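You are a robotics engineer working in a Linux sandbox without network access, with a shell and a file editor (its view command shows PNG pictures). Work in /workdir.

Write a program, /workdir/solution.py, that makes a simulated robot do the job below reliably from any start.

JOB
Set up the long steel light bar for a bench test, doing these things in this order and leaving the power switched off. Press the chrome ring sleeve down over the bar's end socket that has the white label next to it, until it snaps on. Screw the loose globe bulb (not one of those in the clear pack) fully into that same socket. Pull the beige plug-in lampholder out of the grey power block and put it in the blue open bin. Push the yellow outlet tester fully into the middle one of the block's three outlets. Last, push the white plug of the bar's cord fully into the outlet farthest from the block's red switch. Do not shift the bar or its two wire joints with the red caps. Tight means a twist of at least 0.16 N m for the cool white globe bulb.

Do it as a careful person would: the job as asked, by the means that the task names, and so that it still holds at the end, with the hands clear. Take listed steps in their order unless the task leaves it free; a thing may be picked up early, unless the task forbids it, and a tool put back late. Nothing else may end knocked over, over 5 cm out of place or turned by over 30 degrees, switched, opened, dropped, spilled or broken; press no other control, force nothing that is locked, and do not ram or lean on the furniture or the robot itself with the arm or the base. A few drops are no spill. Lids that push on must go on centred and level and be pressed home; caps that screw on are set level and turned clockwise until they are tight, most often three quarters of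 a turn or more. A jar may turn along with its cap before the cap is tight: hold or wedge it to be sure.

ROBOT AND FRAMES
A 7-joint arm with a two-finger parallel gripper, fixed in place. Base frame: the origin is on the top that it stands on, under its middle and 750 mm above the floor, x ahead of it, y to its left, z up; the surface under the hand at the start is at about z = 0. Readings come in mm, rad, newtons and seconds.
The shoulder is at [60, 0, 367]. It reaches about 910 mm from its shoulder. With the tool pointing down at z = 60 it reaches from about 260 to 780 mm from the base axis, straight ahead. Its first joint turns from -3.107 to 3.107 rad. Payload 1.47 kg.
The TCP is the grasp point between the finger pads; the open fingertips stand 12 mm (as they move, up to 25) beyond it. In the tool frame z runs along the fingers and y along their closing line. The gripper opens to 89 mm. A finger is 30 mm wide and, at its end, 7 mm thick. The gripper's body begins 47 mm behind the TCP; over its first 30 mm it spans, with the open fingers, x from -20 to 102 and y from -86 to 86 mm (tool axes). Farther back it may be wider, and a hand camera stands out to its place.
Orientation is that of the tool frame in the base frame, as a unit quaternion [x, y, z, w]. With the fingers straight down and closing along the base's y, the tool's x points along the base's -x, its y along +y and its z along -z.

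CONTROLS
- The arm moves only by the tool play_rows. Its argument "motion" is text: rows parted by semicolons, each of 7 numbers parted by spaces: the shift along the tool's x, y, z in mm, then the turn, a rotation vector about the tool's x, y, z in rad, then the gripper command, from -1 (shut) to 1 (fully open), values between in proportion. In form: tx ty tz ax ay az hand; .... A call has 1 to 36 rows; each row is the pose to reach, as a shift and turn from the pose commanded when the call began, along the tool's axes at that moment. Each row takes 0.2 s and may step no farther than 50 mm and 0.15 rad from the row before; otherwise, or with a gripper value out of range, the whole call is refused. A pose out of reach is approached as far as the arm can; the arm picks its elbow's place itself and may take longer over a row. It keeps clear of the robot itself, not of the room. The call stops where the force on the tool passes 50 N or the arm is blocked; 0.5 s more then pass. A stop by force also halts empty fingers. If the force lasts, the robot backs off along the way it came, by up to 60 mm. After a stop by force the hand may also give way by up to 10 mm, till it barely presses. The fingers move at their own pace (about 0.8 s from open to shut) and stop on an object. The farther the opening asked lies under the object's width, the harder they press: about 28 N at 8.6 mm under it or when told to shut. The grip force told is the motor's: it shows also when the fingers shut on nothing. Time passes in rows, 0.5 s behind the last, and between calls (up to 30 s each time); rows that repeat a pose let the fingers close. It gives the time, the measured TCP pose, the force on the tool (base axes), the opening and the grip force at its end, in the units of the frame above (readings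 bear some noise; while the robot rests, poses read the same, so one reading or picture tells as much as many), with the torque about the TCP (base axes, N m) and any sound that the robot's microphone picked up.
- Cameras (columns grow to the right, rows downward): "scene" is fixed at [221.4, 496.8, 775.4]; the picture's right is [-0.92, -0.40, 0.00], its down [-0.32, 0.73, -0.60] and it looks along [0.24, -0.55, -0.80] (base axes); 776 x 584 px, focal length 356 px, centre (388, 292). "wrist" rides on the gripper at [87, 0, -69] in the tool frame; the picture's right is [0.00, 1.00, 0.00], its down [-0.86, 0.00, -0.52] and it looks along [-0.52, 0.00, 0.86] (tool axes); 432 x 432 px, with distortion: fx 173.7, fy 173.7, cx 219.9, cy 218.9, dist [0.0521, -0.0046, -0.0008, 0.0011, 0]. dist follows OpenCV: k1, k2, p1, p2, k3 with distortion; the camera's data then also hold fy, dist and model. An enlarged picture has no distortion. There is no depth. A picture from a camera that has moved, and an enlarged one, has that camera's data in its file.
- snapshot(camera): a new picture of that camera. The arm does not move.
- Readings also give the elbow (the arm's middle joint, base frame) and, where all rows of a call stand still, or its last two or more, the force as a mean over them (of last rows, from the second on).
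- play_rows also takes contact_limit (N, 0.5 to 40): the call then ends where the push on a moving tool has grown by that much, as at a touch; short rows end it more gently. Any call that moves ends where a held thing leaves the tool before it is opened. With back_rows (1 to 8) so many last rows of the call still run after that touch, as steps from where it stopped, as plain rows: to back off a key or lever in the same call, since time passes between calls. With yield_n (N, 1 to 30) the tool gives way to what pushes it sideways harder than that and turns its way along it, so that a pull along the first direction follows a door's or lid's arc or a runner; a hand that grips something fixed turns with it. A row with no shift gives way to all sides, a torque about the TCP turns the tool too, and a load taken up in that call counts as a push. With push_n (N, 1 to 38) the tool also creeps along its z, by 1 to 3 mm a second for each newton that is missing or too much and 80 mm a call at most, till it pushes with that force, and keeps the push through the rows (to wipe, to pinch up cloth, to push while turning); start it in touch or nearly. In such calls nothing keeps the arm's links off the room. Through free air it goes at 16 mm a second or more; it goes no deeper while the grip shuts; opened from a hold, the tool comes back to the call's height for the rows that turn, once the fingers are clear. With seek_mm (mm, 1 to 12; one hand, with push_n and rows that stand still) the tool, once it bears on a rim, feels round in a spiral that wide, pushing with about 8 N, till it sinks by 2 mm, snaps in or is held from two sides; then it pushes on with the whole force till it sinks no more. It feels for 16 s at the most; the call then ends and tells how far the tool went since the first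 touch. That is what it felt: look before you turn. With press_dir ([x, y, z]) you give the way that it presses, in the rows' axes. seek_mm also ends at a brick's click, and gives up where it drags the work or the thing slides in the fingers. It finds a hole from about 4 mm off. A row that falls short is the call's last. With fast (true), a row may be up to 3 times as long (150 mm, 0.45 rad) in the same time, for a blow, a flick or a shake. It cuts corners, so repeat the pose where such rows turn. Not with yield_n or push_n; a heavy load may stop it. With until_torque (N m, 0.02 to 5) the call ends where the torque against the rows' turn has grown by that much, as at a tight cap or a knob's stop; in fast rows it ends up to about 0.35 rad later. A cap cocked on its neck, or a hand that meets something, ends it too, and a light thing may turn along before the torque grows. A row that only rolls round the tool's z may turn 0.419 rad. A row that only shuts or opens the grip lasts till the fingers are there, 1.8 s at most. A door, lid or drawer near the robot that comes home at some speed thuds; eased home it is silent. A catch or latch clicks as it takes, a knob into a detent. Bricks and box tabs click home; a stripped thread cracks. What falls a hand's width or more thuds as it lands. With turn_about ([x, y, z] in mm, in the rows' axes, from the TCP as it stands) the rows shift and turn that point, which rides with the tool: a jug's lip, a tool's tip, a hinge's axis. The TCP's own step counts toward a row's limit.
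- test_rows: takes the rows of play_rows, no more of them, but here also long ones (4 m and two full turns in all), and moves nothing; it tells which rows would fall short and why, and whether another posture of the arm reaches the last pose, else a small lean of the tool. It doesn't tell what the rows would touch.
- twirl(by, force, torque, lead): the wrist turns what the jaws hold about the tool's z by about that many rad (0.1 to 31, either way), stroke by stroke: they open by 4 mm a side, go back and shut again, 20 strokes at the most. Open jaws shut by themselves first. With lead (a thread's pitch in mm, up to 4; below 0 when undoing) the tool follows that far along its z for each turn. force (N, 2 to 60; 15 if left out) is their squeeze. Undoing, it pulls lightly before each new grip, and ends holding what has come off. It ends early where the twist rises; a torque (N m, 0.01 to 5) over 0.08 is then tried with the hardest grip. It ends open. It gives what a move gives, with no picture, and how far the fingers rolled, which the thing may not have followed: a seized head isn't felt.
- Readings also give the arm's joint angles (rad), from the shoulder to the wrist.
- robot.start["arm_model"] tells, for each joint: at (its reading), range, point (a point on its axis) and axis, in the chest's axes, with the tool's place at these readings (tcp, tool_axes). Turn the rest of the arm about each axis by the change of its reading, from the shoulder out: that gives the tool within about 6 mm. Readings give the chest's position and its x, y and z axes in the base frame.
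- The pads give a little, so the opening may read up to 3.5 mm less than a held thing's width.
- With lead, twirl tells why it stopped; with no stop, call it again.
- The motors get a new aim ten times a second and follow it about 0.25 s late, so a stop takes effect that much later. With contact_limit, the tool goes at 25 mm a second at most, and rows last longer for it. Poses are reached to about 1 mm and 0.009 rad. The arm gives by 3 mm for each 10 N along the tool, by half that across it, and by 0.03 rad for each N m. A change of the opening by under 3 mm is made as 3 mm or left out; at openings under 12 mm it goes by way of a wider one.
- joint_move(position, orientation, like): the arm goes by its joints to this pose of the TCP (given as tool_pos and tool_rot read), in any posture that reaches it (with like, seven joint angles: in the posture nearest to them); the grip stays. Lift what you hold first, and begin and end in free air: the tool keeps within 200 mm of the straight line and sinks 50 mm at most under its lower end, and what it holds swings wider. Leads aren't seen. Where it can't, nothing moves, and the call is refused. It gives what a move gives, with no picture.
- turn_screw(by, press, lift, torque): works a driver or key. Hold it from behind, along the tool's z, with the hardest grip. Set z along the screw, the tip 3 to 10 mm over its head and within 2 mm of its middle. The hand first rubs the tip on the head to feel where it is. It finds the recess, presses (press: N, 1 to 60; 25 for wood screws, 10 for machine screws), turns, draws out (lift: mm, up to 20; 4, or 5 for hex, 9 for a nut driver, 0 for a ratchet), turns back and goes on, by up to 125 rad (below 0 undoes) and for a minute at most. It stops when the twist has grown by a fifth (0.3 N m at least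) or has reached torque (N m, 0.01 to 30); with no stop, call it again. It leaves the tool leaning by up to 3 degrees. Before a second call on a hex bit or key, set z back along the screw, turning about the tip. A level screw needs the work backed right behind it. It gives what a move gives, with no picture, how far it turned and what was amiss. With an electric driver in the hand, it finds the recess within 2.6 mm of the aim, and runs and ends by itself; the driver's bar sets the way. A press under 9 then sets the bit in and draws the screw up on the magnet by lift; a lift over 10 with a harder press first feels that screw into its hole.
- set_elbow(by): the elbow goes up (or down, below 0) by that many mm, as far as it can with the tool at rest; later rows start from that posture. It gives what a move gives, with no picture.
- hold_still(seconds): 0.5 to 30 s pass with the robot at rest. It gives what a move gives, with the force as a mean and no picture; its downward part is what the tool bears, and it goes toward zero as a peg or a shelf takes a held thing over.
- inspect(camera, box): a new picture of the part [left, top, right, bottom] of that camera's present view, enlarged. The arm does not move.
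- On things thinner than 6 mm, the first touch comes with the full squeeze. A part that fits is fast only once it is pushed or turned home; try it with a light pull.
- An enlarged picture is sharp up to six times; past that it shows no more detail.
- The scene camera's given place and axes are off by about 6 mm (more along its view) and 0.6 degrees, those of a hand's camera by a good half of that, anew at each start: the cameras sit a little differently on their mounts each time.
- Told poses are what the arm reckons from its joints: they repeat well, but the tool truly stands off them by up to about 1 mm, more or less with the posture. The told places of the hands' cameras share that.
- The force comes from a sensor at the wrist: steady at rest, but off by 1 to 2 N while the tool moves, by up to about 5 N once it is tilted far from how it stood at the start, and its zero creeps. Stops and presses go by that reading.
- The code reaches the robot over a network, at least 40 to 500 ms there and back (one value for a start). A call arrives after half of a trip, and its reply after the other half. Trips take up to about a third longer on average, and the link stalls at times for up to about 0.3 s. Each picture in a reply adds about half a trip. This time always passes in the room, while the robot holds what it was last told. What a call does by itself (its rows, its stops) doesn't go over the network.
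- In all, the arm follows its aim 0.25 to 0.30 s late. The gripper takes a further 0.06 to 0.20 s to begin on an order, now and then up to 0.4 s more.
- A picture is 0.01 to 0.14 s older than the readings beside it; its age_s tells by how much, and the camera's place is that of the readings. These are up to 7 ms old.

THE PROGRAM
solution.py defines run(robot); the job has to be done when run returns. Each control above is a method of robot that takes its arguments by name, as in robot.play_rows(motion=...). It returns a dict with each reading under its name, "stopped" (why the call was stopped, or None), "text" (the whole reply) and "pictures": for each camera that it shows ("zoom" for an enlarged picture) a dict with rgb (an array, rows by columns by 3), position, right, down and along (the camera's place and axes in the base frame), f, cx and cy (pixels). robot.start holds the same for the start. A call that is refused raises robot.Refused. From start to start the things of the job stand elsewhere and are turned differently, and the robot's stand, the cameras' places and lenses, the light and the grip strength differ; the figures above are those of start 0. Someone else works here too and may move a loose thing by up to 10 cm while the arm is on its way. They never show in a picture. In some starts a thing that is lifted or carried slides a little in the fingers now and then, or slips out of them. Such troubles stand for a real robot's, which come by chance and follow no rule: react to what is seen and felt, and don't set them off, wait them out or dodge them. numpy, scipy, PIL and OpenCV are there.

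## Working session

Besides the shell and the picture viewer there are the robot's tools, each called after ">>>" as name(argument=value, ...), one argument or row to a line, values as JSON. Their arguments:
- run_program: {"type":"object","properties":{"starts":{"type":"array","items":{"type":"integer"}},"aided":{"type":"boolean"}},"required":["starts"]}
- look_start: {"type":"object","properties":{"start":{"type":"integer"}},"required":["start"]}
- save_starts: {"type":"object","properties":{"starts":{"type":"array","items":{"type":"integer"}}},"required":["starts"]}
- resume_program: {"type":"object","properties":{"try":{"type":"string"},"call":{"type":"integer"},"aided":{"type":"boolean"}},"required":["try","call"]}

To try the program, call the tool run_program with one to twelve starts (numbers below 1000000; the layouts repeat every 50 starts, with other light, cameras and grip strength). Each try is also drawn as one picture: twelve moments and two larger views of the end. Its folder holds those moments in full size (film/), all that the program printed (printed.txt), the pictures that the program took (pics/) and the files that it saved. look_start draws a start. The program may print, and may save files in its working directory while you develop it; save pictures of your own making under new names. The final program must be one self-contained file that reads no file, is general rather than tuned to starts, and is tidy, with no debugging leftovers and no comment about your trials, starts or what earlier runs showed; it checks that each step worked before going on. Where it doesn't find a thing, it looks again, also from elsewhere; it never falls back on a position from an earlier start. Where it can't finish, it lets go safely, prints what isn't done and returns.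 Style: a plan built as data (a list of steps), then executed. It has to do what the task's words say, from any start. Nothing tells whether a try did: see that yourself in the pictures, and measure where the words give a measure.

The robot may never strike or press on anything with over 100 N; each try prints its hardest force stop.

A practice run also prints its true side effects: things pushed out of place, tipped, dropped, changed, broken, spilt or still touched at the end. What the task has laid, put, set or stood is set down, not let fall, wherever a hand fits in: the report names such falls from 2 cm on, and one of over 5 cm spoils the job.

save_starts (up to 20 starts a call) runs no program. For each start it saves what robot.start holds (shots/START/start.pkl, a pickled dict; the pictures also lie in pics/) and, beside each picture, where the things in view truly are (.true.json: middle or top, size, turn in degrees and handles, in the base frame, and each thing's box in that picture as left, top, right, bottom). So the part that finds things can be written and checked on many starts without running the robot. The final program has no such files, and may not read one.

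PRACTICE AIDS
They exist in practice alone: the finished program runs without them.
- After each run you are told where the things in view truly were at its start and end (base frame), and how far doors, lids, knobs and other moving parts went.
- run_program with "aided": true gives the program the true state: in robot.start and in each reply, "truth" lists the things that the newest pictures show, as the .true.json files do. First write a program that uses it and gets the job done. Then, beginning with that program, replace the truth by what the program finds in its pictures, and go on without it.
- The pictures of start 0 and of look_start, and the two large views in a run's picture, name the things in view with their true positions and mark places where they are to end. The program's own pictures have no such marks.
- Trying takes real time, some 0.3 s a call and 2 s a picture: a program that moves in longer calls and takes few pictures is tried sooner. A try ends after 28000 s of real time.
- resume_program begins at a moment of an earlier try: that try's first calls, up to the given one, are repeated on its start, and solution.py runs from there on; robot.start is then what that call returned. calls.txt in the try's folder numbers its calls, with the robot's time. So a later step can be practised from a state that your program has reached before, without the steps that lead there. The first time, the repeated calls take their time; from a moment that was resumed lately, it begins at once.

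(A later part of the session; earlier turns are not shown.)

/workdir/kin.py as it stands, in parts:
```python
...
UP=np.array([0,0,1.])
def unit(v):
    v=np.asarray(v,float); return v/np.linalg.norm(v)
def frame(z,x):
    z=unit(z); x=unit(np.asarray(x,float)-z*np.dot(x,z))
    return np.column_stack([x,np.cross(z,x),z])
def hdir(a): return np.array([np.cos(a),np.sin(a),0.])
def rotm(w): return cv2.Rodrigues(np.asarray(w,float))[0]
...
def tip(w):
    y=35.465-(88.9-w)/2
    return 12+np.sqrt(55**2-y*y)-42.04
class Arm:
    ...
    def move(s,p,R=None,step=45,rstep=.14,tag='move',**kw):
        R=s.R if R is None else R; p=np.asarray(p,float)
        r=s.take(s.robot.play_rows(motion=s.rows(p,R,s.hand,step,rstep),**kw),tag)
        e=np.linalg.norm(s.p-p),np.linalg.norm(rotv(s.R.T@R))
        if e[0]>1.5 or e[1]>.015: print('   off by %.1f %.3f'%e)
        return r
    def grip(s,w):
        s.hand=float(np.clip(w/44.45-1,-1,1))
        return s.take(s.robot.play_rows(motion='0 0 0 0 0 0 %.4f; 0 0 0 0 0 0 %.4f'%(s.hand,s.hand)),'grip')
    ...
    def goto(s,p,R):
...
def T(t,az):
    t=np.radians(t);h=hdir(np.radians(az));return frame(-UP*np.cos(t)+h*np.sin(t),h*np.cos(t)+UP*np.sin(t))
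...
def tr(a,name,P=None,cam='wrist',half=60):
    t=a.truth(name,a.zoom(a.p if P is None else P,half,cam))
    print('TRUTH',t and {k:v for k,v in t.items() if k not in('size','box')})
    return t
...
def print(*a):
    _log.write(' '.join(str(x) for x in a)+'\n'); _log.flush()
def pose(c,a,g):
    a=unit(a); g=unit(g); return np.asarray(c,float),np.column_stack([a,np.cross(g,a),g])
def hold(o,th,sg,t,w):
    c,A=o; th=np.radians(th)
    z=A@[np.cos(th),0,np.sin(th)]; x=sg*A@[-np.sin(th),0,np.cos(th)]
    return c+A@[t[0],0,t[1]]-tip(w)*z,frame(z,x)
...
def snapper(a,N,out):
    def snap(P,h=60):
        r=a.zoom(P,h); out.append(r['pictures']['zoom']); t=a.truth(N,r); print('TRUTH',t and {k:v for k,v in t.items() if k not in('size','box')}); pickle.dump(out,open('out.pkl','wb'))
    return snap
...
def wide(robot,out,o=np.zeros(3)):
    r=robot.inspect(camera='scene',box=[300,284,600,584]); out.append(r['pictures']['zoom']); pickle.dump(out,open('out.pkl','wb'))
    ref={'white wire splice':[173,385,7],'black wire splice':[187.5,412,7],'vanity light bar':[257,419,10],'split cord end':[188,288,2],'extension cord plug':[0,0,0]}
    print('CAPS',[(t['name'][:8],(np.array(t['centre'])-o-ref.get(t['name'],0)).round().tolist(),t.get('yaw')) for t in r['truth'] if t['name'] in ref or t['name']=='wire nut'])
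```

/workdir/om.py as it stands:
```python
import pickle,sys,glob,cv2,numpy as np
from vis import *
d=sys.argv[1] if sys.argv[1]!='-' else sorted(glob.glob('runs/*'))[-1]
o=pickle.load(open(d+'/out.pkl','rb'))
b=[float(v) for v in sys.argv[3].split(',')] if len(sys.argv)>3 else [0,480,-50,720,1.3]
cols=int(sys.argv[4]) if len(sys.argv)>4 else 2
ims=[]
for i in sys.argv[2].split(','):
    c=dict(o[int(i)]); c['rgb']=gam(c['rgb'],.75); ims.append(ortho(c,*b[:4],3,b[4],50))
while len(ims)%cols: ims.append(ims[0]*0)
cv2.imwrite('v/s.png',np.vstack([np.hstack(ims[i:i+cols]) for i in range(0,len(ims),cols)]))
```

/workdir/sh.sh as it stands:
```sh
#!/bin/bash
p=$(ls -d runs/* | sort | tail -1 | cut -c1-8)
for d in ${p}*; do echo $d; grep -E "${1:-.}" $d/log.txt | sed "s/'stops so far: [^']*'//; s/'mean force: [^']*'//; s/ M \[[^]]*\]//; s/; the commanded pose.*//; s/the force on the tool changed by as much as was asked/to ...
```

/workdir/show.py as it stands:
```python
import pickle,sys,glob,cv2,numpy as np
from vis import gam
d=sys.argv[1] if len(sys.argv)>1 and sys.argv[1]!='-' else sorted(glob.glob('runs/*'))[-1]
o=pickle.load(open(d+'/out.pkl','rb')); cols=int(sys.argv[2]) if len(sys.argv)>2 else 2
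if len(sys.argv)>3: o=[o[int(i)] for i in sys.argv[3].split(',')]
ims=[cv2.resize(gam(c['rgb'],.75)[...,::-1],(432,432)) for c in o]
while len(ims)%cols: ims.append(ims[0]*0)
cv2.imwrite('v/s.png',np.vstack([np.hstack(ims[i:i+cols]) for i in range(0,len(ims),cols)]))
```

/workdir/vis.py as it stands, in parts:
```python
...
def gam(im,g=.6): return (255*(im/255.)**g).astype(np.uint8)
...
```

```bash
cd /workdir; ./sh.sh "CAPS|stopped"; python show.py - 2 1,2,3,4; cp v/s.png v/a.png; python om.py - 5 40,440,150,520,0.7 1; python -c "
import cv2,numpy as np
a=cv2.resize(cv2.imread('v/a.png'),(700,700));b=cv2.imread('v/s.png');b=cv2.copyMakeBorder(b,0,700-b.shape[0],0,0,0);cv2.imwrite('v/s.png',np.hstack([a,b]))"; tail -2 runs/032_start1/calls.txt | cut -c1-100
```

```text
runs/032_start1
move t 13.4 [ 71.9 320.1  30.1] F [-0.3, -0.9, 1.5] w 28.5 0.0 ["stopped in row 9: touch
CAPS [('extensio', [128.0, 291.0, 34.0], -110.0), ('split co', [4.0, 1.0, 0.0], -90.0), ('white wi', [0.0, 1.0, 0.0], -150.0), ('wire nut', [168.0, 395.0, 7.0], -150.0), ('black wi', [2.0, 1.0, 0.0], -126.0)]
CAPS [('extensio', [189.0, 271.0, 36.0], -140.0), ('split co', [4.0, 1.0, 0.0], -90.0), ('white wi', [0.0, 1.0, 0.0], -150.0), ('wire nut', [168.0, 395.0, 7.0], -150.0)]
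CAPS [('extensio', [279.0, 268.0, 36.0], -160.0), ('split co', [4.0, 1.0, 0.0], -90.0), ('vanity l', [0.0, 0.0, 0.0], -84.0)]
CAPS [('extensio', [365.0, 263.0, 33.0], -160.0), ('split co', [4.0, 1.0, 0.0], -90.0), ('vanity l', [0.0, 0.0, 0.0], -84.0)]
move t 27.4 [365.1 262.7  30.1] F [-0.4, -0.5, 0.7] w 22.8 28.1 ["stopped in row 8: touch
CAPS [('extensio', [363.0, 265.0, 11.0], -151.0), ('split co', [4.0, 1.0, 0.0], -90.0)]
21 35.0 s play_rows
22 35.2 s snapshot
```

View /workdir/v/s.png

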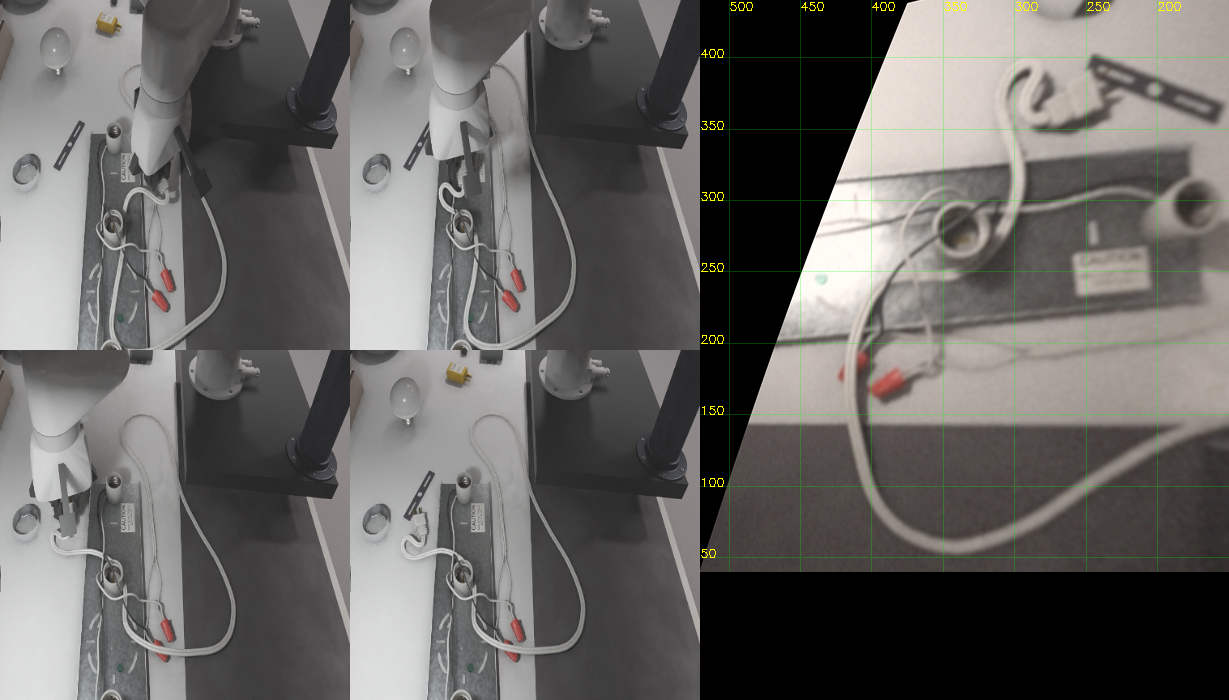

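```bash
cd /workdir; cat kin.py > solution.py; cat >> solution.py <<'E'
def run(robot):
    a=Arm(robot); N='extension cord plug'; out=[]; snap=snapper(a,N,out); a.hand=0
    a.move([58,345,100],T(0,90)); a.grip(36)
    a.move([58,345,20],step=10,contact_limit=3); a.move(a.p+[0,0,1]); a.grip(0); a.move(a.p+[0,0,20],step=10)
    for q,az in (([90,360,110],90),([180,390,160],90),([280,400,150],90),([370,400,90],90),([400,390,35],90)):
        a.move(q,T(0,az),step=15); wide(robot,out)
    a.grip(36); a.move(a.p+[0,0,100]); a.move([400,60,300],T(0,60)); wide(robot,out)
    a.move([270,250,250],T(0,70)); r=robot.snapshot(camera='wrist'); out.append(r['pictures']['wrist']); pickle.dump(out,open('out.pkl','wb'))
E
```

```text
(no output)
```

>>> resume_program(
  try="032_start1",
  call=22,
  aided=true,
)

```text
start 1: the program ran to its end; ended at 68 s after 22 calls; force stops 0; side effects: none; picture: runs/033_start1/film.png
truly, at the start (base frame, mm): fourth lampholder middle [279.0, 203.0, 17.0], turned to 0.0 degrees (shut -2.0, open 2.0); plug-in lampholder middle [240.0, -295.0, 53.0], turned -90.0 degrees; parts bin top [466.0, -394.0, 4.0], turned 175.0 degrees; outlet tester middle [328.0, -91.0, 14.0], turned -107.0 degrees; middle bench outlet middle [240.0, -245.0, 31.0], turned -90.0 degrees; extension cord plug middle [71.0, 320.0, 8.0], turned -91.0 degrees; left bench outlet middle [240.0, -195.0, 31.0], turned -90.0 degrees; cool white globe bulb middle [440.0, 50.0, 50.0], turned -90.0 degrees; packed mirror middle [623.0, 357.0, 280.0], turned -90.0 degrees; parts dish middle [590.0, -205.0, 21.0], turned -90.0 degrees; mounting crossbar middle [375.0, 209.0, 1.0], turned -111.0 degrees
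truly, at the end (base frame, mm): fourth lampholder middle [279.0, 203.0, 17.0], turned to -0.0 degrees (shut -2.0, open 2.0); plug-in lampholder middle [240.0, -295.0, 53.0], turned -90.0 degrees; outlet tester middle [328.0, -91.0, 14.0], turned -107.0 degrees; extension cord plug middle [365.0, 266.0, 11.0], turned -146.0 degrees; extension cord middle [282.0, 262.0, 9.0]; black lead middle [252.0, 363.0, 34.0]; white lead middle [244.0, 366.0, 30.0]; third lampholder middle [264.0, 347.0, 17.0], turned to 0.0 degrees (shut -2.0, open 2.0); split cord end middle [192.0, 289.0, 2.0], turned -90.0 degrees; mounting crossbar middle [375.0, 209.0, 1.0], turned -111.0 degrees; neutral cord tail middle [184.0, 336.0, 3.0]; live cord tail middle [200.0, 352.0, 3.0]; white wire splice middle [173.0, 386.0, 7.0], turned -150.0 degrees; chrome socket sleeve middle [448.0, 277.0, 11.0], turned -90.0 degrees; vanity light bar middle [257.0, 419.0, 10.0], turned -84.0 degrees; wire nut middle [168.0, 395.0, 7.0], turned -150.0 degrees
truly, parts that move: fourth lampholder turns from -2 (shut) to 2 (open) degrees: 0 at the start, 0 to 0 on the way, -0 at the end; voltage pen button slides from 0 (shut) to 2 (open) mm: -0 at the start, -0 to -0 on the way, -0 at the end; third lampholder turns from -2 (shut) to 2 (open) degrees: 0 at the start, 0 to 0 on the way, 0 at the end; second lampholder turns from -2 (shut) to 2 (open) degrees: -0 at the start, -0 to -0 on the way, -0 at the end
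```

```bash
cd /workdir; ./sh.sh "CAPS|stopped|grip"; python show.py - 3 0,1,2,3,5,6;  tail -2 runs/033_start1/calls.txt | cut -c1-100
```

```text
runs/033_start1
grip t 38.4 [ 58.5 344.3  99.3] F [0.1, -0.7, 0.1] w 36.1 0.1 []
move t 42.5 [ 58.9 345.3  24.6] F [-0.2, -0.6, 0.4] w 36.1 0.0 ["stopped in row 8: touch
grip t 45.2 [ 58.5 345.2  25.7] F [-0.1, -0.7, 0.3] w 4.9 27.9 []
CAPS [('extensio', [363.0, 265.0, 11.0], -150.0), ('wire nut', [168.0, 395.0, 7.0], -150.0), ('white wi', [0.0, 1.0, 0.0], -150.0), ('wire nut', [180.0, 419.0, 7.0], -126.0), ('black wi', [2.0, 1.0, 0.0], -126.0), ('split co', [4.
CAPS [('extensio', [363.0, 265.0, 11.0], -150.0), ('white wi', [0.0, 1.0, 0.0], -150.0), ('wire nut', [168.0, 395.0, 7.0], -150.0), ('black wi', [2.0, 1.0, 0.0], -126.0), ('wire nut', [180.0, 419.0, 7.0], -126.0)]
CAPS [('extensio', [362.0, 265.0, 11.0], -150.0), ('vanity l', [0.0, 0.0, 0.0], -84.0), ('black wi', [2.0, 1.0, 0.0], -126.0), ('wire nut', [180.0, 419.0, 7.0], -126.0)]
CAPS [('extensio', [363.0, 266.0, 11.0], -149.0), ('vanity l', [0.0, 0.0, 0.0], -84.0)]
CAPS [('extensio', [365.0, 266.0, 11.0], -147.0), ('vanity l', [0.0, 0.0, 0.0], -84.0)]
grip t 60.5 [399.4 389.5  34.8] F [0.0, -0.2, 0.1] w 36.1 0.0 []
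CAPS [('extensio', [365.0, 266.0, 11.0], -146.0)]
43 67.5 s play_rows
44 67.7 s snapshot
```

View /workdir/v/s.png

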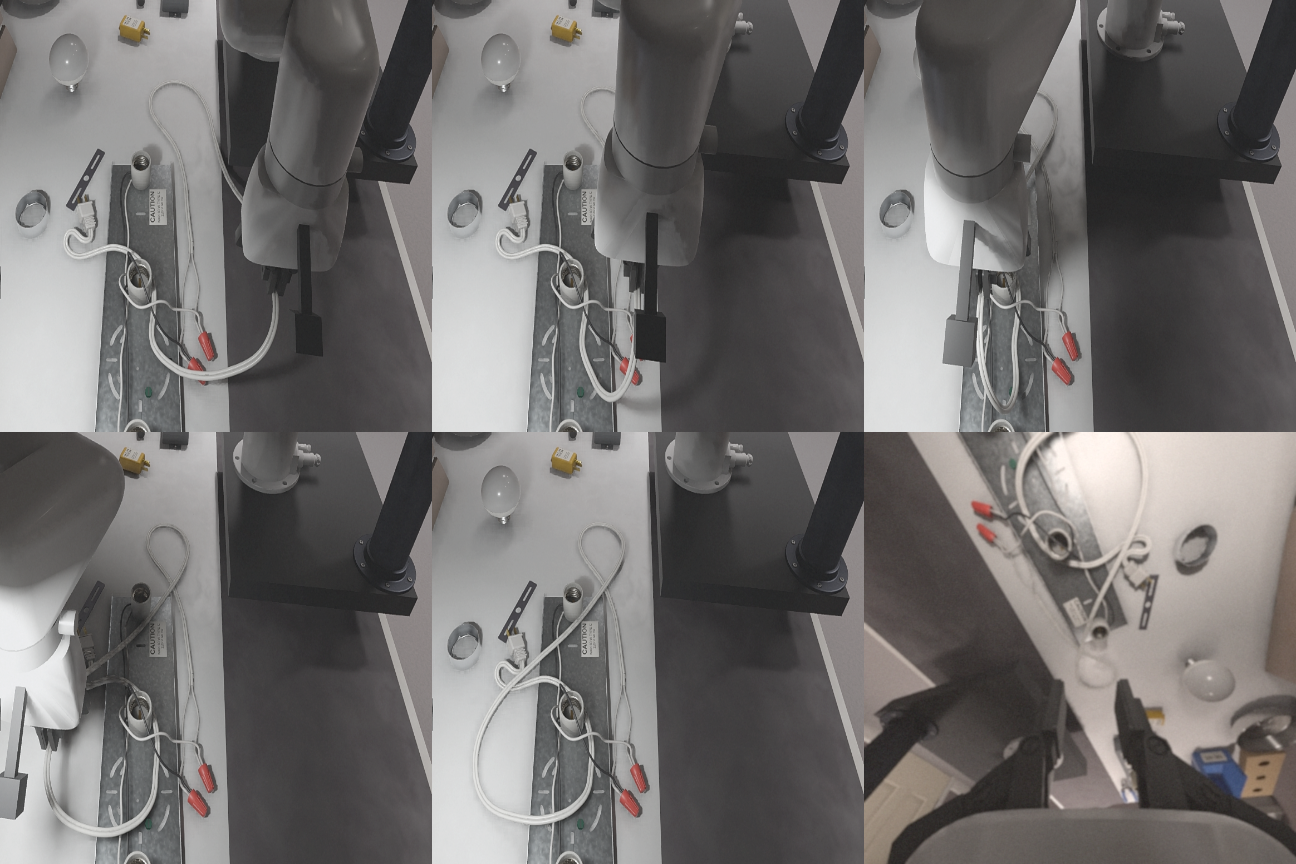

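```bash
cd /workdir; cat kin.py > solution.py; cat >> solution.py <<'E'
def run(robot):
    a=Arm(robot); N='extension cord plug'; out=[]; snap=snapper(a,N,out); a.hand=-.2
    o=pose([365,266,8],hdir(np.radians(-56)),UP)
    p,R=hold(o,-90,1,(2,-5),23)
    a.move(p+[0,0,90],R); a.grip(36); snap(o[0],60)
    a.move(p,step=10,contact_limit=5); a.grip(0); z=a.p[2]; a.move(p+[0,0,25],step=10); snap(a.p+[0,0,-20],60)
    for q,az in (([400,160,60],-70),([400,60,60],-70),([330,-60,100],-60),([260,-170,110],-30),([240,-215,95],0)):
        a.move(q,T(0,az),step=15); wide(robot,out)
    pickle.dump(out,open('out.pkl','wb'))
E
```

```text
(no output)
```

>>> resume_program(
  try="033_start1",
  call=44,
  aided=true,
)

```text
start 1: the program ran to its end; ended at 95 s after 17 calls; force stops 0; side effects: bulb tipped; cord plug is still touched; picture: runs/034_start1/film.png
truly, at the start (base frame, mm): fourth lampholder middle [279.0, 203.0, 17.0], turned to 0.0 degrees (shut -2.0, open 2.0); plug-in lampholder middle [240.0, -295.0, 53.0], turned -90.0 degrees; parts bin top [466.0, -394.0, 4.0], turned 175.0 degrees; outlet tester middle [328.0, -91.0, 14.0], turned -107.0 degrees; middle bench outlet middle [240.0, -245.0, 31.0], turned -90.0 degrees; extension cord plug middle [71.0, 320.0, 8.0], turned -91.0 degrees; left bench outlet middle [240.0, -195.0, 31.0], turned -90.0 degrees; cool white globe bulb middle [440.0, 50.0, 50.0], turned -90.0 degrees; packed mirror middle [623.0, 357.0, 280.0], turned -90.0 degrees; parts dish middle [590.0, -205.0, 21.0], turned -90.0 degrees; mounting crossbar middle [375.0, 209.0, 1.0], turned -111.0 degrees
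truly, at the end (base frame, mm): fourth lampholder middle [264.0, 186.0, 17.0], turned to -0.0 degrees (shut -2.0, open 2.0); plug-in lampholder middle [240.0, -295.0, 53.0], turned -90.0 degrees; parts bin top [466.0, -394.0, 4.0], turned 175.0 degrees; outlet tester middle [328.0, -91.0, 14.0], turned -107.0 degrees; middle bench outlet middle [240.0, -245.0, 31.0], turned -90.0 degrees; extension cord plug middle [236.0, -215.0, 78.0], turned -90.0 degrees; left bench outlet middle [240.0, -195.0, 31.0], turned -90.0 degrees; battery cap middle [324.0, -177.0, 10.0], turned 99.0 degrees; reset button middle [230.0, -334.0, 42.0], slid to -0.0 (shut 0.0, open 3.0); test button middle [250.0, -334.0, 42.0], slid to -0.0 (shut 0.0, open 3.0); voltage pen middle [335.0, -250.0, 9.0], turned 99.0 degrees; voltage pen button middle [338.0, -264.0, 20.0], slid to -0.0 (shut 0.0, open 2.0); power block switch middle [240.0, -392.0, 44.0], turned to -12.0 degrees (shut -12.0, open 12.0); extension cord middle [229.0, 44.0, 23.0]; cross screwdriver middle [345.0, -475.0, 15.0], turned -84.0 degrees; parts bin middle [466.0, -394.0, 38.0], turned 175.0 degrees
truly, parts that move: fourth lampholder turns from -2 (shut) to 2 (open) degrees: 0 at the start, 0 to 0 on the way, -0 at the end; third lampholder turns from -2 (shut) to 2 (open) degrees: 0 at the start, 0 to 0 on the way, 0 at the end; second lampholder turns from -2 (shut) to 2 (open) degrees: -0 at the start, -0 to -0 on the way, -0 at the end; power block switch turns from -12 (shut) to 12 (open) degrees: -12 at the start, -12 to -12 on the way, -12 at the end; dimmer knob turns from -135 (shut) to 135 (open) degrees: 135 at the start, 135 to 135 on the way, 135 at the end; reset button slides from 0 (shut) to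 3 (open) mm: -0 at the start, -0 to -0 on the way, -0 at the end; test button slides from 0 (shut) to 3 (open) mm: -0 at the start, -0 to -0 on the way, -0 at the end; voltage pen button slides from 0 (shut) to 2 (open) mm: -0 at the start, -0 to -0 on the way, -0 at the end
```

```bash
cd /workdir; ./sh.sh "CAPS|stopped|grip|TRUTH|move"; python show.py - 3 0,2,3,4,5,6;  tail -2 runs/034_start1/calls.txt | cut -c1-100
```

```text
runs/034_start1
move t 71.7 [366.  263.8 116.9] F [-0.5, -0.5, -0.2] w 36.1 0.1 
grip t 73.7 [365.1 264.7 117.2] F [-0.2, -0.6, 0.1] w 36.1 0.1 []
   'extension cord plug', 'centre': [365.0, 266.0, 11.0], 'yaw': -146.0, 'tilt': 90, 'foot_top_z': [0.0, 23.0]}
move t 78.3 [366.9 264.4  27.9] F [0.0, -0.2, 0.4] w 36.1 0.0 
grip t 79.8 [366.9 264.5  28.1] F [-0.2, -0.3, 0.7] w 27.0 27.7 []
move t 81.2 [365.6 264.2  53.1] F [-0.1, -0.5, -0.2] w 27.0 28.6 
   'extension cord plug', 'centre': [364.0, 266.0, 36.0], 'yaw': -146.0, 'tilt': 90, 'foot_top_z': [25.0, 48.0]}
move t 83.8 [400.1 160.8  59.3] F [-0.5, 0.2, -0.2] w 27.0 27.8 
CAPS [('extensio', [399.0, 162.0, 43.0], -160.0), ('split co', [4.0, 1.0, 0.0], -90.0)]
move t 86.3 [400.   59.6  60. ] F [0.1, -0.2, -0.3] w 27.0 28.0 
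CAPS [('extensio', [399.0, 62.0, 43.0], -160.0), ('split co', [4.0, 1.0, 0.0], -89.0)]
move t 89.5 [330.  -60.  100.1] F [-0.2, -0.1, 0.1] w 27.0 28.1 
CAPS [('extensio', [328.0, -58.0, 83.0], -149.0), ('split co', [3.0, -21.0, 0.0], -95.0)]
move t 92.5 [ 259.3 -170.3  109.3] F [-0.5, 0.5, -0.2] w 27.0 28.1 
CAPS [('extensio', [256.0, -168.0, 92.0], -120.0)]
move t 94.3 [ 240.1 -214.7   94.8] F [0.1, 1.4, -0.1] w 27.0 28.2 
CAPS [('extensio', [237.0, -215.0, 78.0], -90.0)]
60 94.3 s play_rows
61 94.5 s inspect
```

View /workdir/v/s.png

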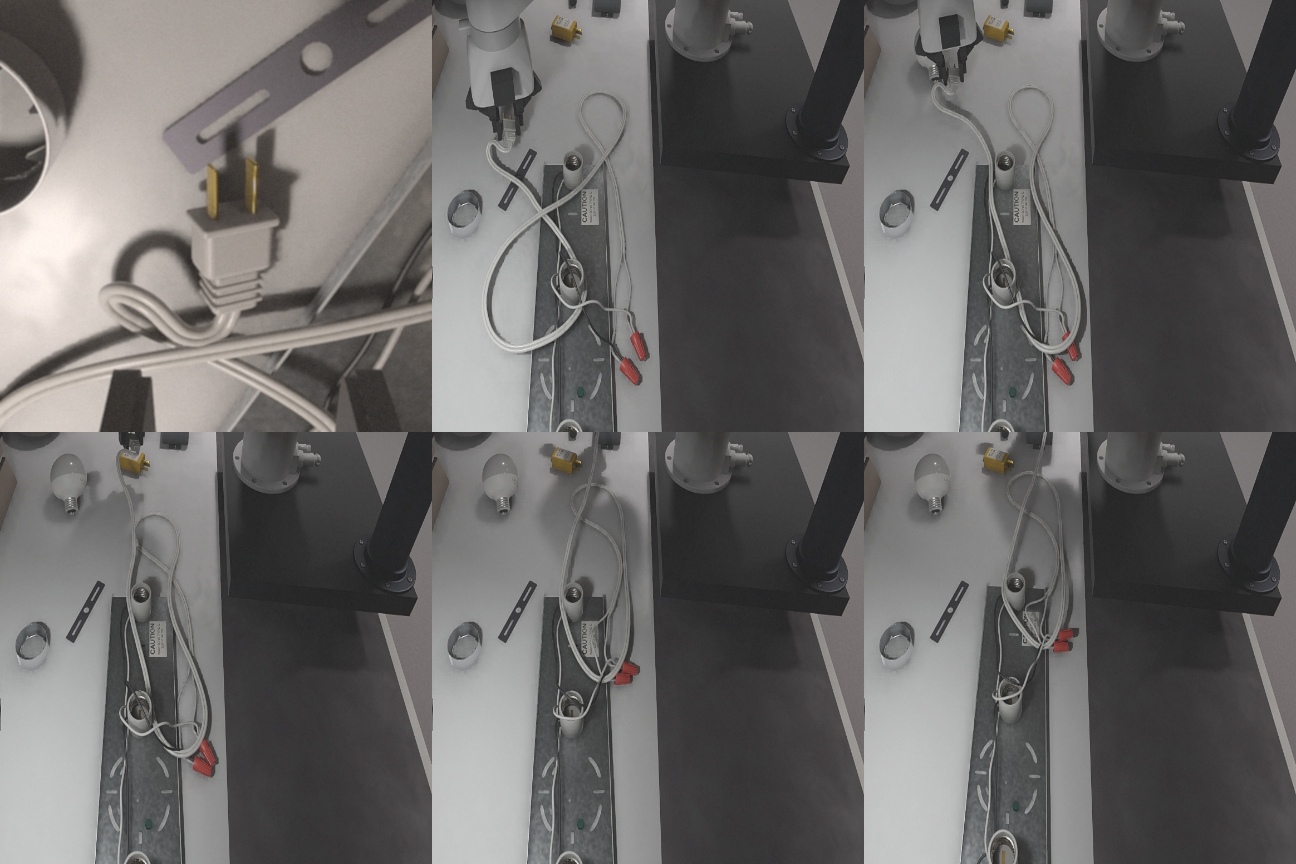

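```bash
cd /workdir; grep -E "move|CAPS|TRUTH" runs/026_start50/log.txt | cut -c1-150 | sed 's/ M \[.*//' ; python show.py runs/026_start50 3 3,4,5,6,8
```

```text
move t 327.7 [ 253.5 -244.8   82.8] F [-5.1, 4.1, 29.7]
move t 330.8 [ 286.  -243.4  124.5] F [0.0, -0.1, -0.2]
move t 332.1 [ 285.6 -242.6  243.7] F [0.0, -0.4, 0.3]
TRUTH [('extension cord plug', [71.0, 320.0, 8.0]), ('white wire splice', [173.0, 385.0, 7.0])]
TRUTH {'name': 'extension cord plug', 'centre': [71.0, 320.0, 8.0], 'yaw': -91.0, 'tilt': 92, 'foot_top_z': [0.0, 16.0]}
move t 344.7 [ 71.  320.   29.4] F [0.5, -0.1, 1.8]
move t 348.7 [ 70.5 320.8 126.4] F [0.0, 0.0, -0.5]
TRUTH {'name': 'extension cord plug', 'centre': [69.0, 321.0, 104.0], 'yaw': -91.0, 'tilt': 94, 'foot_top_z': [95.0, 114.0]}
TRUTH [('extension cord plug', [69.0, 321.0, 104.0]), ('wire nut', [150.0, 384.0, 39.0]), ('white wire splice', [156.0, 375.0, 37.0]), ('wire nut', [1
move t 351.8 [131.8 320.5 307.4] F [0.0, -0.3, -0.5]
TRUTH [('extension cord plug', [130.0, 320.0, 286.0]), ('white wire splice', [174.0, 380.0, 13.0]), ('wire nut', [169.0, 389.0, 12.0]), ('wire nut', [
move t 354.1 [250.5 200.4 330. ] F [0.1, 0.1, -0.6]
TRUTH [('extension cord plug', [249.0, 200.0, 308.0])]
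move t 357.4 [400.6  40.2 227.9] F [-0.5, 0.2, -0.2]
TRUTH [('extension cord plug', [401.0, 42.0, 206.0])]
move t 358.9 [400.5  39.7  97.7] F [-0.2, 0.0, 0.3]
move t 360.0 [400.5  40.4  36.1] F [-0.4, -0.3, 0.3]
move t 361.7 [400.1  40.9  30.1] F [-0.4, -0.5, 0.7]
move t 364.2 [398.9  40.4  90. ] F [-0.4, -0.1, 0.1]
TRUTH {'name': 'extension cord plug', 'centre': [398.0, 37.0, 11.0], 'yaw': -174.0, 'tilt': 89, 'foot_top_z': [0.0, 21.0]}
TRUTH [('extension cord plug', [398.0, 37.0, 11.0])]
```

View /workdir/v/s.png

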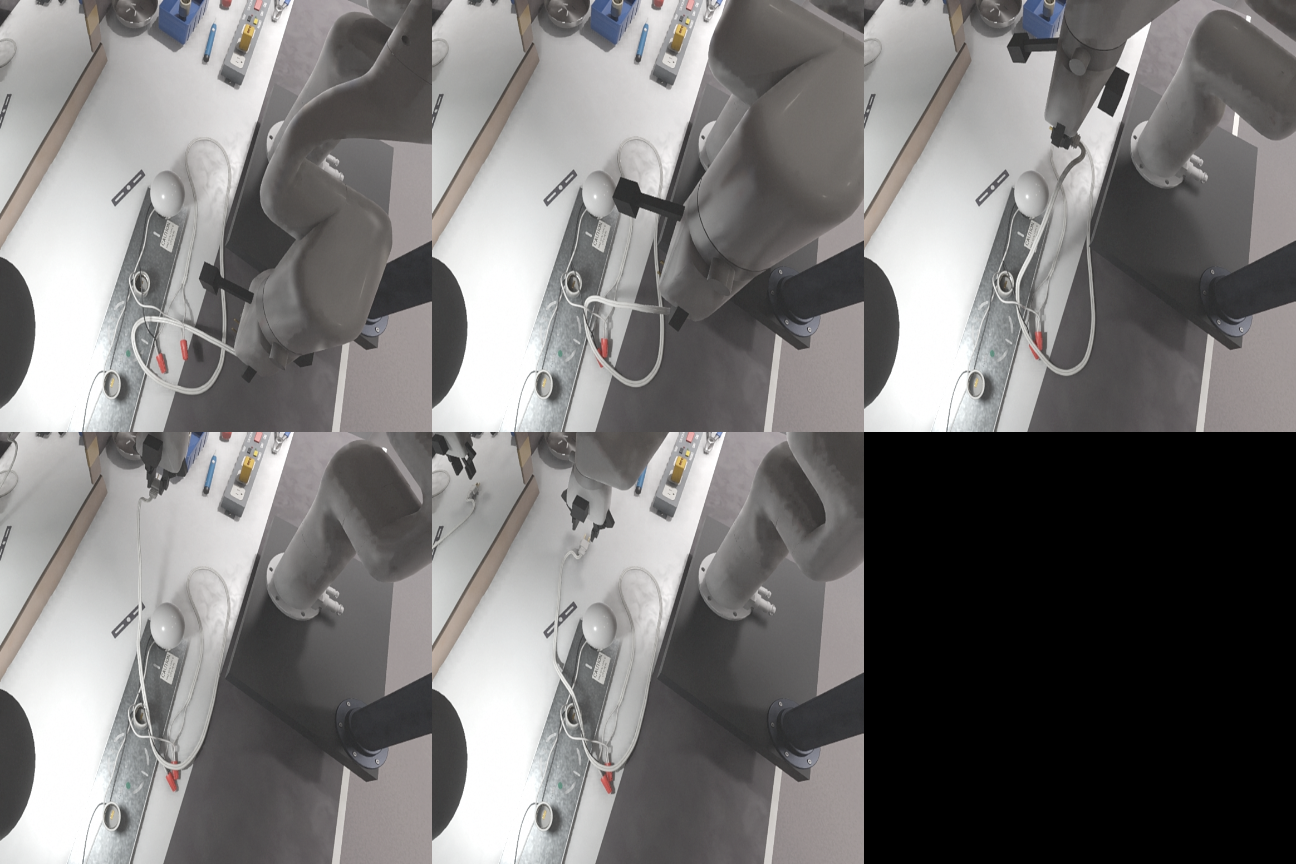

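```bash
cd /workdir; cat >> kin.py <<'E'
def top(a,out,c=(190,360,330)):
    a.move(np.array(c)-[0,90,0],frame([0,.35,-1],[0,1,0])@rotm([0,.85,0]) if 0 else T(0,90)); out.append(a.robot.snapshot(camera='wrist')['pictures']['wrist']); pickle.dump(out,open('out.pkl','wb'))
def wide(robot,out,o=np.zeros(3)):
    r=robot.inspect(camera='scene',box=[300,284,600,584]); out.append(r['pictures']['zoom']); pickle.dump(out,open('out.pkl','wb'))
    ref={'white wire splice':[173,385,7],'black wire splice':[185.5,411,7],'vanity light bar':[257,419,10],'split cord end':[188,288,2]}
    print('CAPS',[(t['name'][:5],(np.array(t['centre'])-o-ref.get(t['name'],0)).round().tolist()) for t in r['truth'] if t['name'] in ref])
E
cat kin.py > solution.py; cat >> solution.py <<'E'
def run(robot):
    a=Arm(robot); N='extension cord plug'; out=[]; snap=snapper(a,N,out); a.hand=0
    a.move([90,255,110],T(0,115)); a.grip(36)
    a.move([90,255,20],step=10,contact_limit=3); a.move(a.p+[0,0,1]); a.grip(0); a.move(a.p+[0,0,20],step=10)
    for q,az in (([90,340,60],95),([100,430,60],85),([125,520,55],75),([140,575,35],65)):
        a.move(q,T(0,az),step=15); wide(robot,out)
    a.grip(36); a.move(a.p+[0,0,100]); a.move([170,440,250],T(0,90)); r=robot.snapshot(camera='wrist'); out.append(r['pictures']['wrist'])
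    a.move([365,250,150],T(0,20)); wide(robot,out)
    o=pose([363,265,8],hdir(np.radians(-61)),UP)
    p,R=hold(o,-90,1,(2,-5),23)
    a.move(p+[0,0,90],R); a.grip(36)
    a.move(p,step=10,contact_limit=5); a.grip(0); z=a.p[2]; a.move(p+[0,0,25],step=10)
    for q,az in (([350,160,75],-70),([330,60,80],-70),([290,-40,80],-60),([260,-120,100],-30),([240,-195,105],0)):
        a.move(q,T(0,az),step=15); wide(robot,out)
    pickle.dump(out,open('out.pkl','wb'))
E
```

```text
(no output)
```

>>> resume_program(
  try="032_start1",
  call=22,
  aided=true,
)

```text
start 1: the program ran to its end; ended at 89 s after 35 calls; force stops 0; side effects: cord plug is still touched; picture: runs/035_start1/film.png
truly, at the start (base frame, mm): fourth lampholder middle [279.0, 203.0, 17.0], turned to 0.0 degrees (shut -2.0, open 2.0); plug-in lampholder middle [240.0, -295.0, 53.0], turned -90.0 degrees; parts bin top [466.0, -394.0, 4.0], turned 175.0 degrees; outlet tester middle [328.0, -91.0, 14.0], turned -107.0 degrees; middle bench outlet middle [240.0, -245.0, 31.0], turned -90.0 degrees; extension cord plug middle [71.0, 320.0, 8.0], turned -91.0 degrees; left bench outlet middle [240.0, -195.0, 31.0], turned -90.0 degrees; cool white globe bulb middle [440.0, 50.0, 50.0], turned -90.0 degrees; packed mirror middle [623.0, 357.0, 280.0], turned -90.0 degrees; parts dish middle [590.0, -205.0, 21.0], turned -90.0 degrees; mounting crossbar middle [375.0, 209.0, 1.0], turned -111.0 degrees
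truly, at the end (base frame, mm): fourth lampholder middle [279.0, 203.0, 17.0], turned to -0.0 degrees (shut -2.0, open 2.0); plug-in lampholder middle [240.0, -295.0, 53.0], turned -90.0 degrees; parts bin top [466.0, -394.0, 4.0], turned 175.0 degrees; outlet tester middle [328.0, -91.0, 14.0], turned -107.0 degrees; middle bench outlet middle [240.0, -245.0, 31.0], turned -90.0 degrees; extension cord plug middle [237.0, -195.0, 88.0], turned -90.0 degrees; left bench outlet middle [240.0, -195.0, 31.0], turned -90.0 degrees; battery cap middle [324.0, -177.0, 10.0], turned 99.0 degrees; voltage pen middle [335.0, -250.0, 9.0], turned 99.0 degrees; voltage pen button middle [338.0, -264.0, 20.0], slid to -0.0 (shut 0.0, open 2.0); test button middle [250.0, -334.0, 42.0], slid to -0.0 (shut 0.0, open 3.0); reset button middle [230.0, -334.0, 42.0], slid to -0.0 (shut 0.0, open 3.0); power block switch middle [240.0, -392.0, 44.0], turned to -12.0 degrees (shut -12.0, open 12.0); cross screwdriver middle [345.0, -475.0, 15.0], turned -84.0 degrees; parts bin middle [466.0, -394.0, 38.0], turned 175.0 degrees; cool white globe bulb middle [440.0, 50.0, 50.0], turned -90.0 degrees
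truly, parts that move: fourth lampholder turns from -2 (shut) to 2 (open) degrees: 0 at the start, 0 to 0 on the way, -0 at the end; third lampholder turns from -2 (shut) to 2 (open) degrees: 0 at the start, 0 to 0 on the way, 0 at the end; second lampholder turns from -2 (shut) to 2 (open) degrees: -0 at the start, -0 to -0 on the way, -0 at the end; power block switch turns from -12 (shut) to 12 (open) degrees: -12 at the start, -12 to -12 on the way, -12 at the end; dimmer knob turns from -135 (shut) to 135 (open) degrees: 135 at the start, 135 to 135 on the way, 135 at the end; voltage pen button slides from 0 (shut) to 2 (open) mm: -0 at the start, -0 to -0 on the way, -0 at the end; test button slides from 0 (shut) to 3 (open) mm: -0 at the start, -0 to -0 on the way, -0 at the end; reset button slides from 0 (shut) to 3 (open) mm: -0 at the start, -0 to -0 on the way, -0 at the end
```

```bash
cd /workdir; ./sh.sh "CAPS|stopped|grip"; python show.py - 3 4,5,6,7,8,10
```

```text
runs/035_start1
grip t 38.6 [ 90.4 254.6 109.8] F [-0.1, -0.4, 0.0] w 36.1 0.0 []
move t 43.1 [ 90.8 256.2  24.6] F [-0.4, -0.4, 0.8] w 36.1 0.0 ["stopped in row 9: touch
grip t 45.5 [ 90.7 254.9  25.6] F [0.2, -0.5, 0.2] w 4.9 27.4 []
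CAPS [('white', [0.0, 1.0, 0.0]), ('split', [4.0, 1.0, 0.0]), ('black', [4.0, 2.0, 0.0])]
CAPS [('white', [0.0, 1.0, 0.0]), ('black', [4.0, 2.0, 0.0])]
CAPS [('black', [4.0, 2.0, 0.0]), ('white', [0.0, 1.0, 0.0]), ('vanit', [0.0, 0.0, 0.0])]
CAPS [('black', [4.0, 2.0, 0.0]), ('white', [0.0, 1.0, 0.0]), ('vanit', [0.0, 0.0, 0.0])]
grip t 57.8 [140.3 574.5  34.9] F [-0.3, -0.4, 0.4] w 35.7 0.0 []
CAPS [('split', [4.0, 1.0, 0.0]), ('vanit', [0.0, 0.0, 0.0])]
grip t 69.6 [363.9 262.4 117.4] F [-0.2, -0.4, 0.4] w 36.1 0.0 []
grip t 75.5 [364.2 262.6  27.5] F [-0.3, -0.3, 0.3] w 26.2 27.9 []
CAPS [('split', [4.0, 1.0, 0.0])]
CAPS [('split', [4.0, 1.0, 0.0])]
CAPS [('split', [4.0, 1.0, 0.0])]
CAPS []
CAPS []
```

View /workdir/v/s.png

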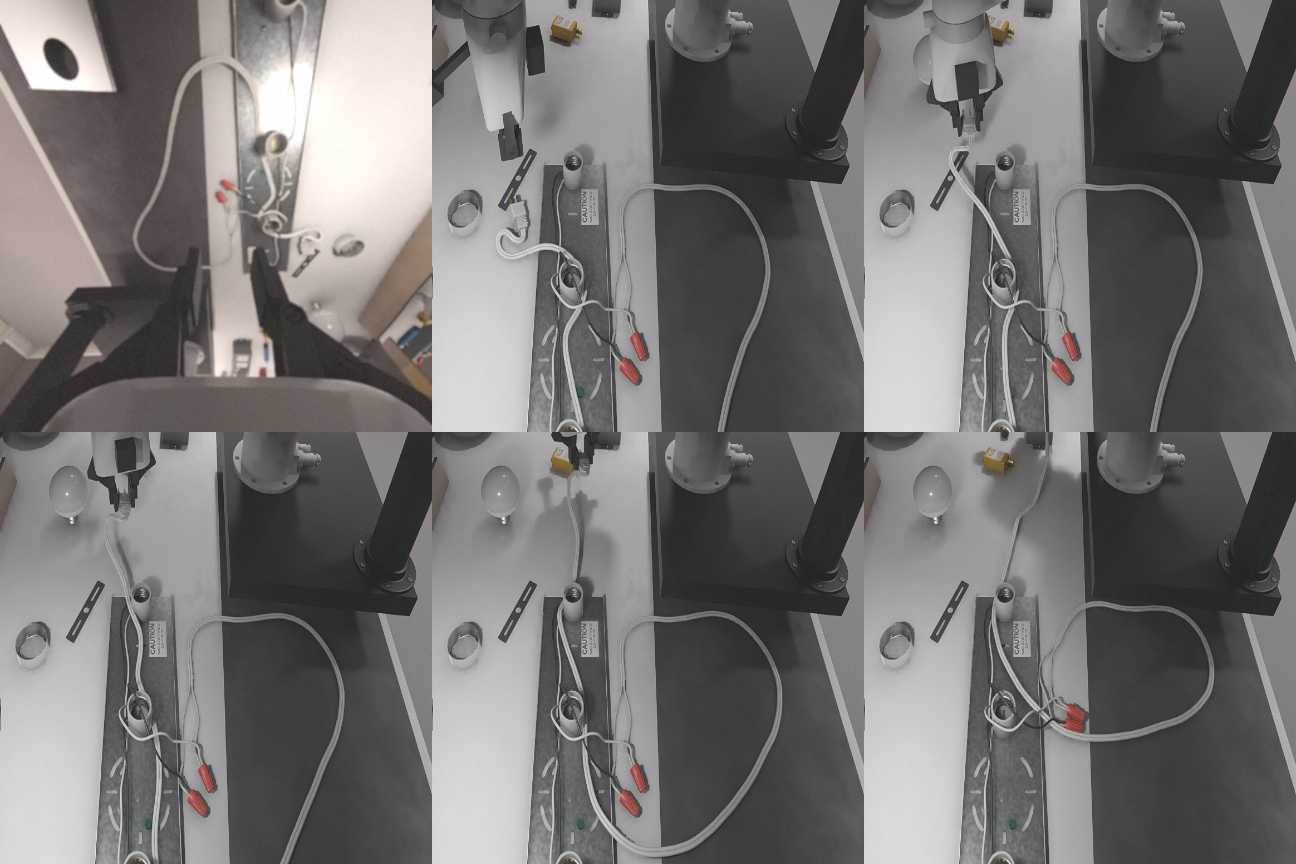

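```bash
cd /workdir; cat >> kin.py <<'E'
def leaned(p,R):
    p=np.asarray(p,float); d=p-[60,0,367]; ax=unit(np.cross(UP,d))
    for t in range(0,58,2):
        Q=rotm(-ax*np.radians(t))@R
        if np.linalg.norm(d-247*Q[:,2])<705: return Q
    return Q
def tipat(a,t,R,w=5,**kw):
    Q=leaned(np.array(t)+[0,0,25],R); return a.move(np.array(t)-tip(w)*Q[:,2]+[0,0,15*abs(Q[2,0])],Q,**kw)
def wide(robot,out,o=np.zeros(3)):
    c=pickle.load(open('/workdir/shots/%d/start.pkl'%START,'rb'))['pictures']['scene'] if 0 else None
    r=robot.inspect(camera='scene',box=BOX); out.append(r['pictures']['zoom']); pickle.dump(out,open('out.pkl','wb'))
    ref={'white wire splice':[173,385,7],'black wire splice':[185.5,411,7],'vanity light bar':[257,419,10],'split cord end':[188,288,2]}
    print('CAPS',[(t['name'][:5],(np.array(t['centre'])-o-ref.get(t['name'],0)).round().tolist()) for t in r['truth'] if t['name'] in ref])
E
python - <<'E'
import pickle,numpy as np,cv2
from vis import *
ims=[]
for s in (2,4,16,9):
    st=pickle.load(open(f'shots/{s}/start.pkl','rb')); c=st['pictures']['scene']; print(s,np.round(c['position']),np.round(c['along'],2),c['f'],st['tool_pos'])
    ims.append(cv2.resize(gam(c['rgb'],.75)[...,::-1],(620,467)))
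cv2.imwrite('v/s.png',np.vstack([np.hstack(ims[:2]),np.hstack(ims[2:])]))
E
```

```text
2 [221. 648. 615.] [ 0.17 -0.39 -0.9 ] 283.1 [267.1, 291.8, 322.1]
4 [ 222. -496.  617.] [ 0.37  0.76 -0.53] 397.4 [105.0, 345.3, 336.0]
16 [221. 646. 616.] [ 0.11 -0.76 -0.64] 398.0 [433.3, -142.4, 315.6]
9 [222. 498. 615.] [ 0.35 -0.35 -0.87] 260.0 [369.0, 124.7, 385.0]
```

View /workdir/v/s.png

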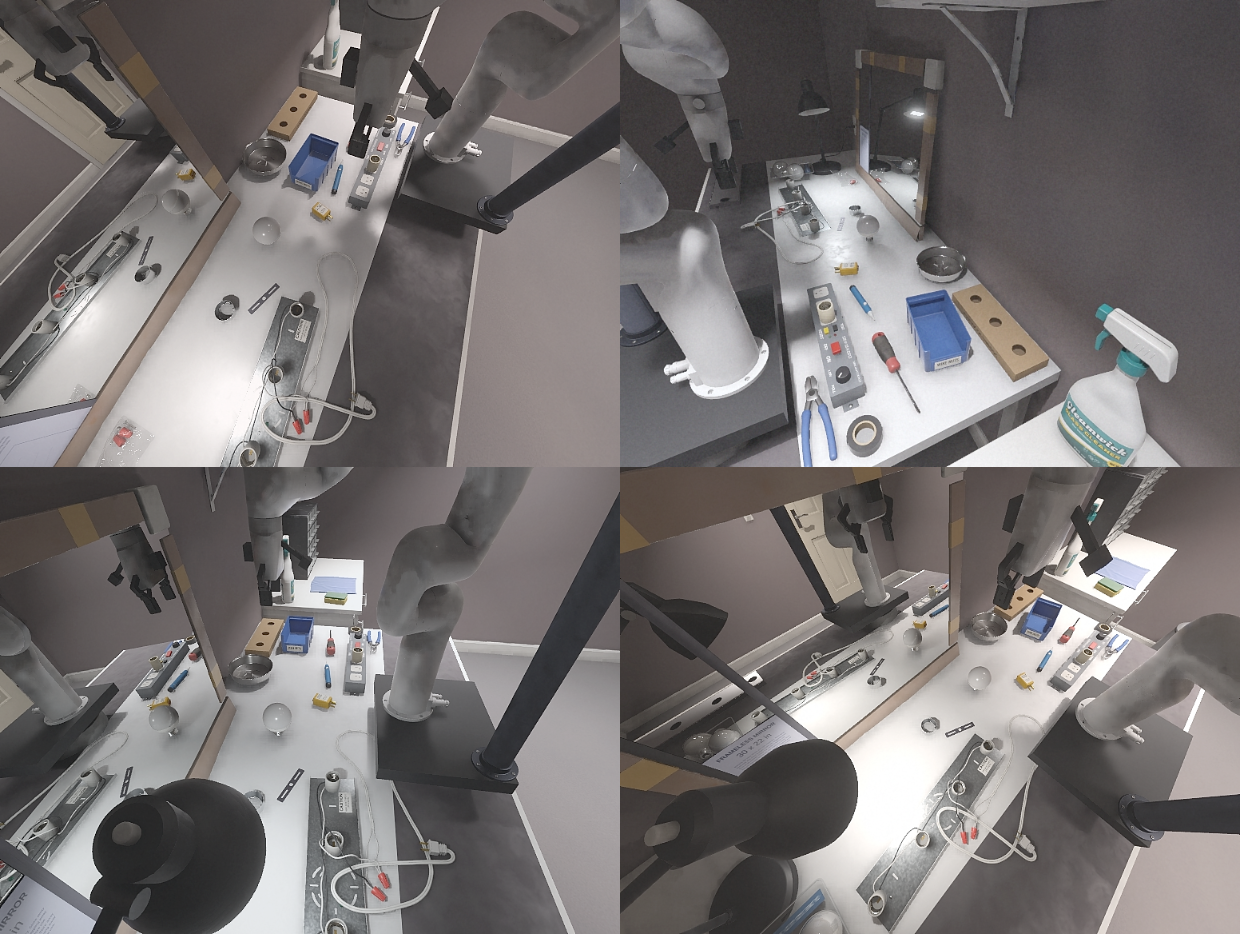

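```bash
cd /workdir; cat kin.py > solution.py; cat >> solution.py <<'E'
BOX=[250,304,530,584]
def run(robot):
    a=Arm(robot); N='extension cord plug'; out=[]; snap=snapper(a,N,out); O=np.array([0,400,0.])
    W=lambda: wide(robot,out,O)
    a.goto([200,450,250],T(0,120))
    tipat(a,O+[67,320,80],T(0,179),23); a.grip(29); tipat(a,O+[67,320,0],T(0,179),23,step=10,contact_limit=8); a.grip(0); a.move(a.p+[0,0,20],step=10)
    for q,az in (([130,290,32],160),([190,270,34],130),([280,268,34],110),([365,262,32],110)):
        tipat(a,O+q,T(0,az),23,step=15)
    a.move(a.p-[0,0,40],step=4,contact_limit=2); a.grip(45); a.move(a.p+[0,0,130])
    tipat(a,O+[138,140,130],T(0,100)); a.grip(40); tipat(a,O+[138,140,-5],T(0,100),step=15,contact_limit=3); a.move(a.p+[0,0,1]); a.grip(0); a.move(a.p+[0,0,20],step=10)
    for q,az in (([110,240,40],95),([105,340,40],90),([115,430,30],85),([120,460,8],85)):
        tipat(a,O+q,T(0,az),step=15)
    a.grip(36); a.move(a.p+[0,-40,100]); a.move(O+[330,50,150],T(0,40)); W(); tr(a,N,O+[365,262,0])
E
```

```text
(no output)
```

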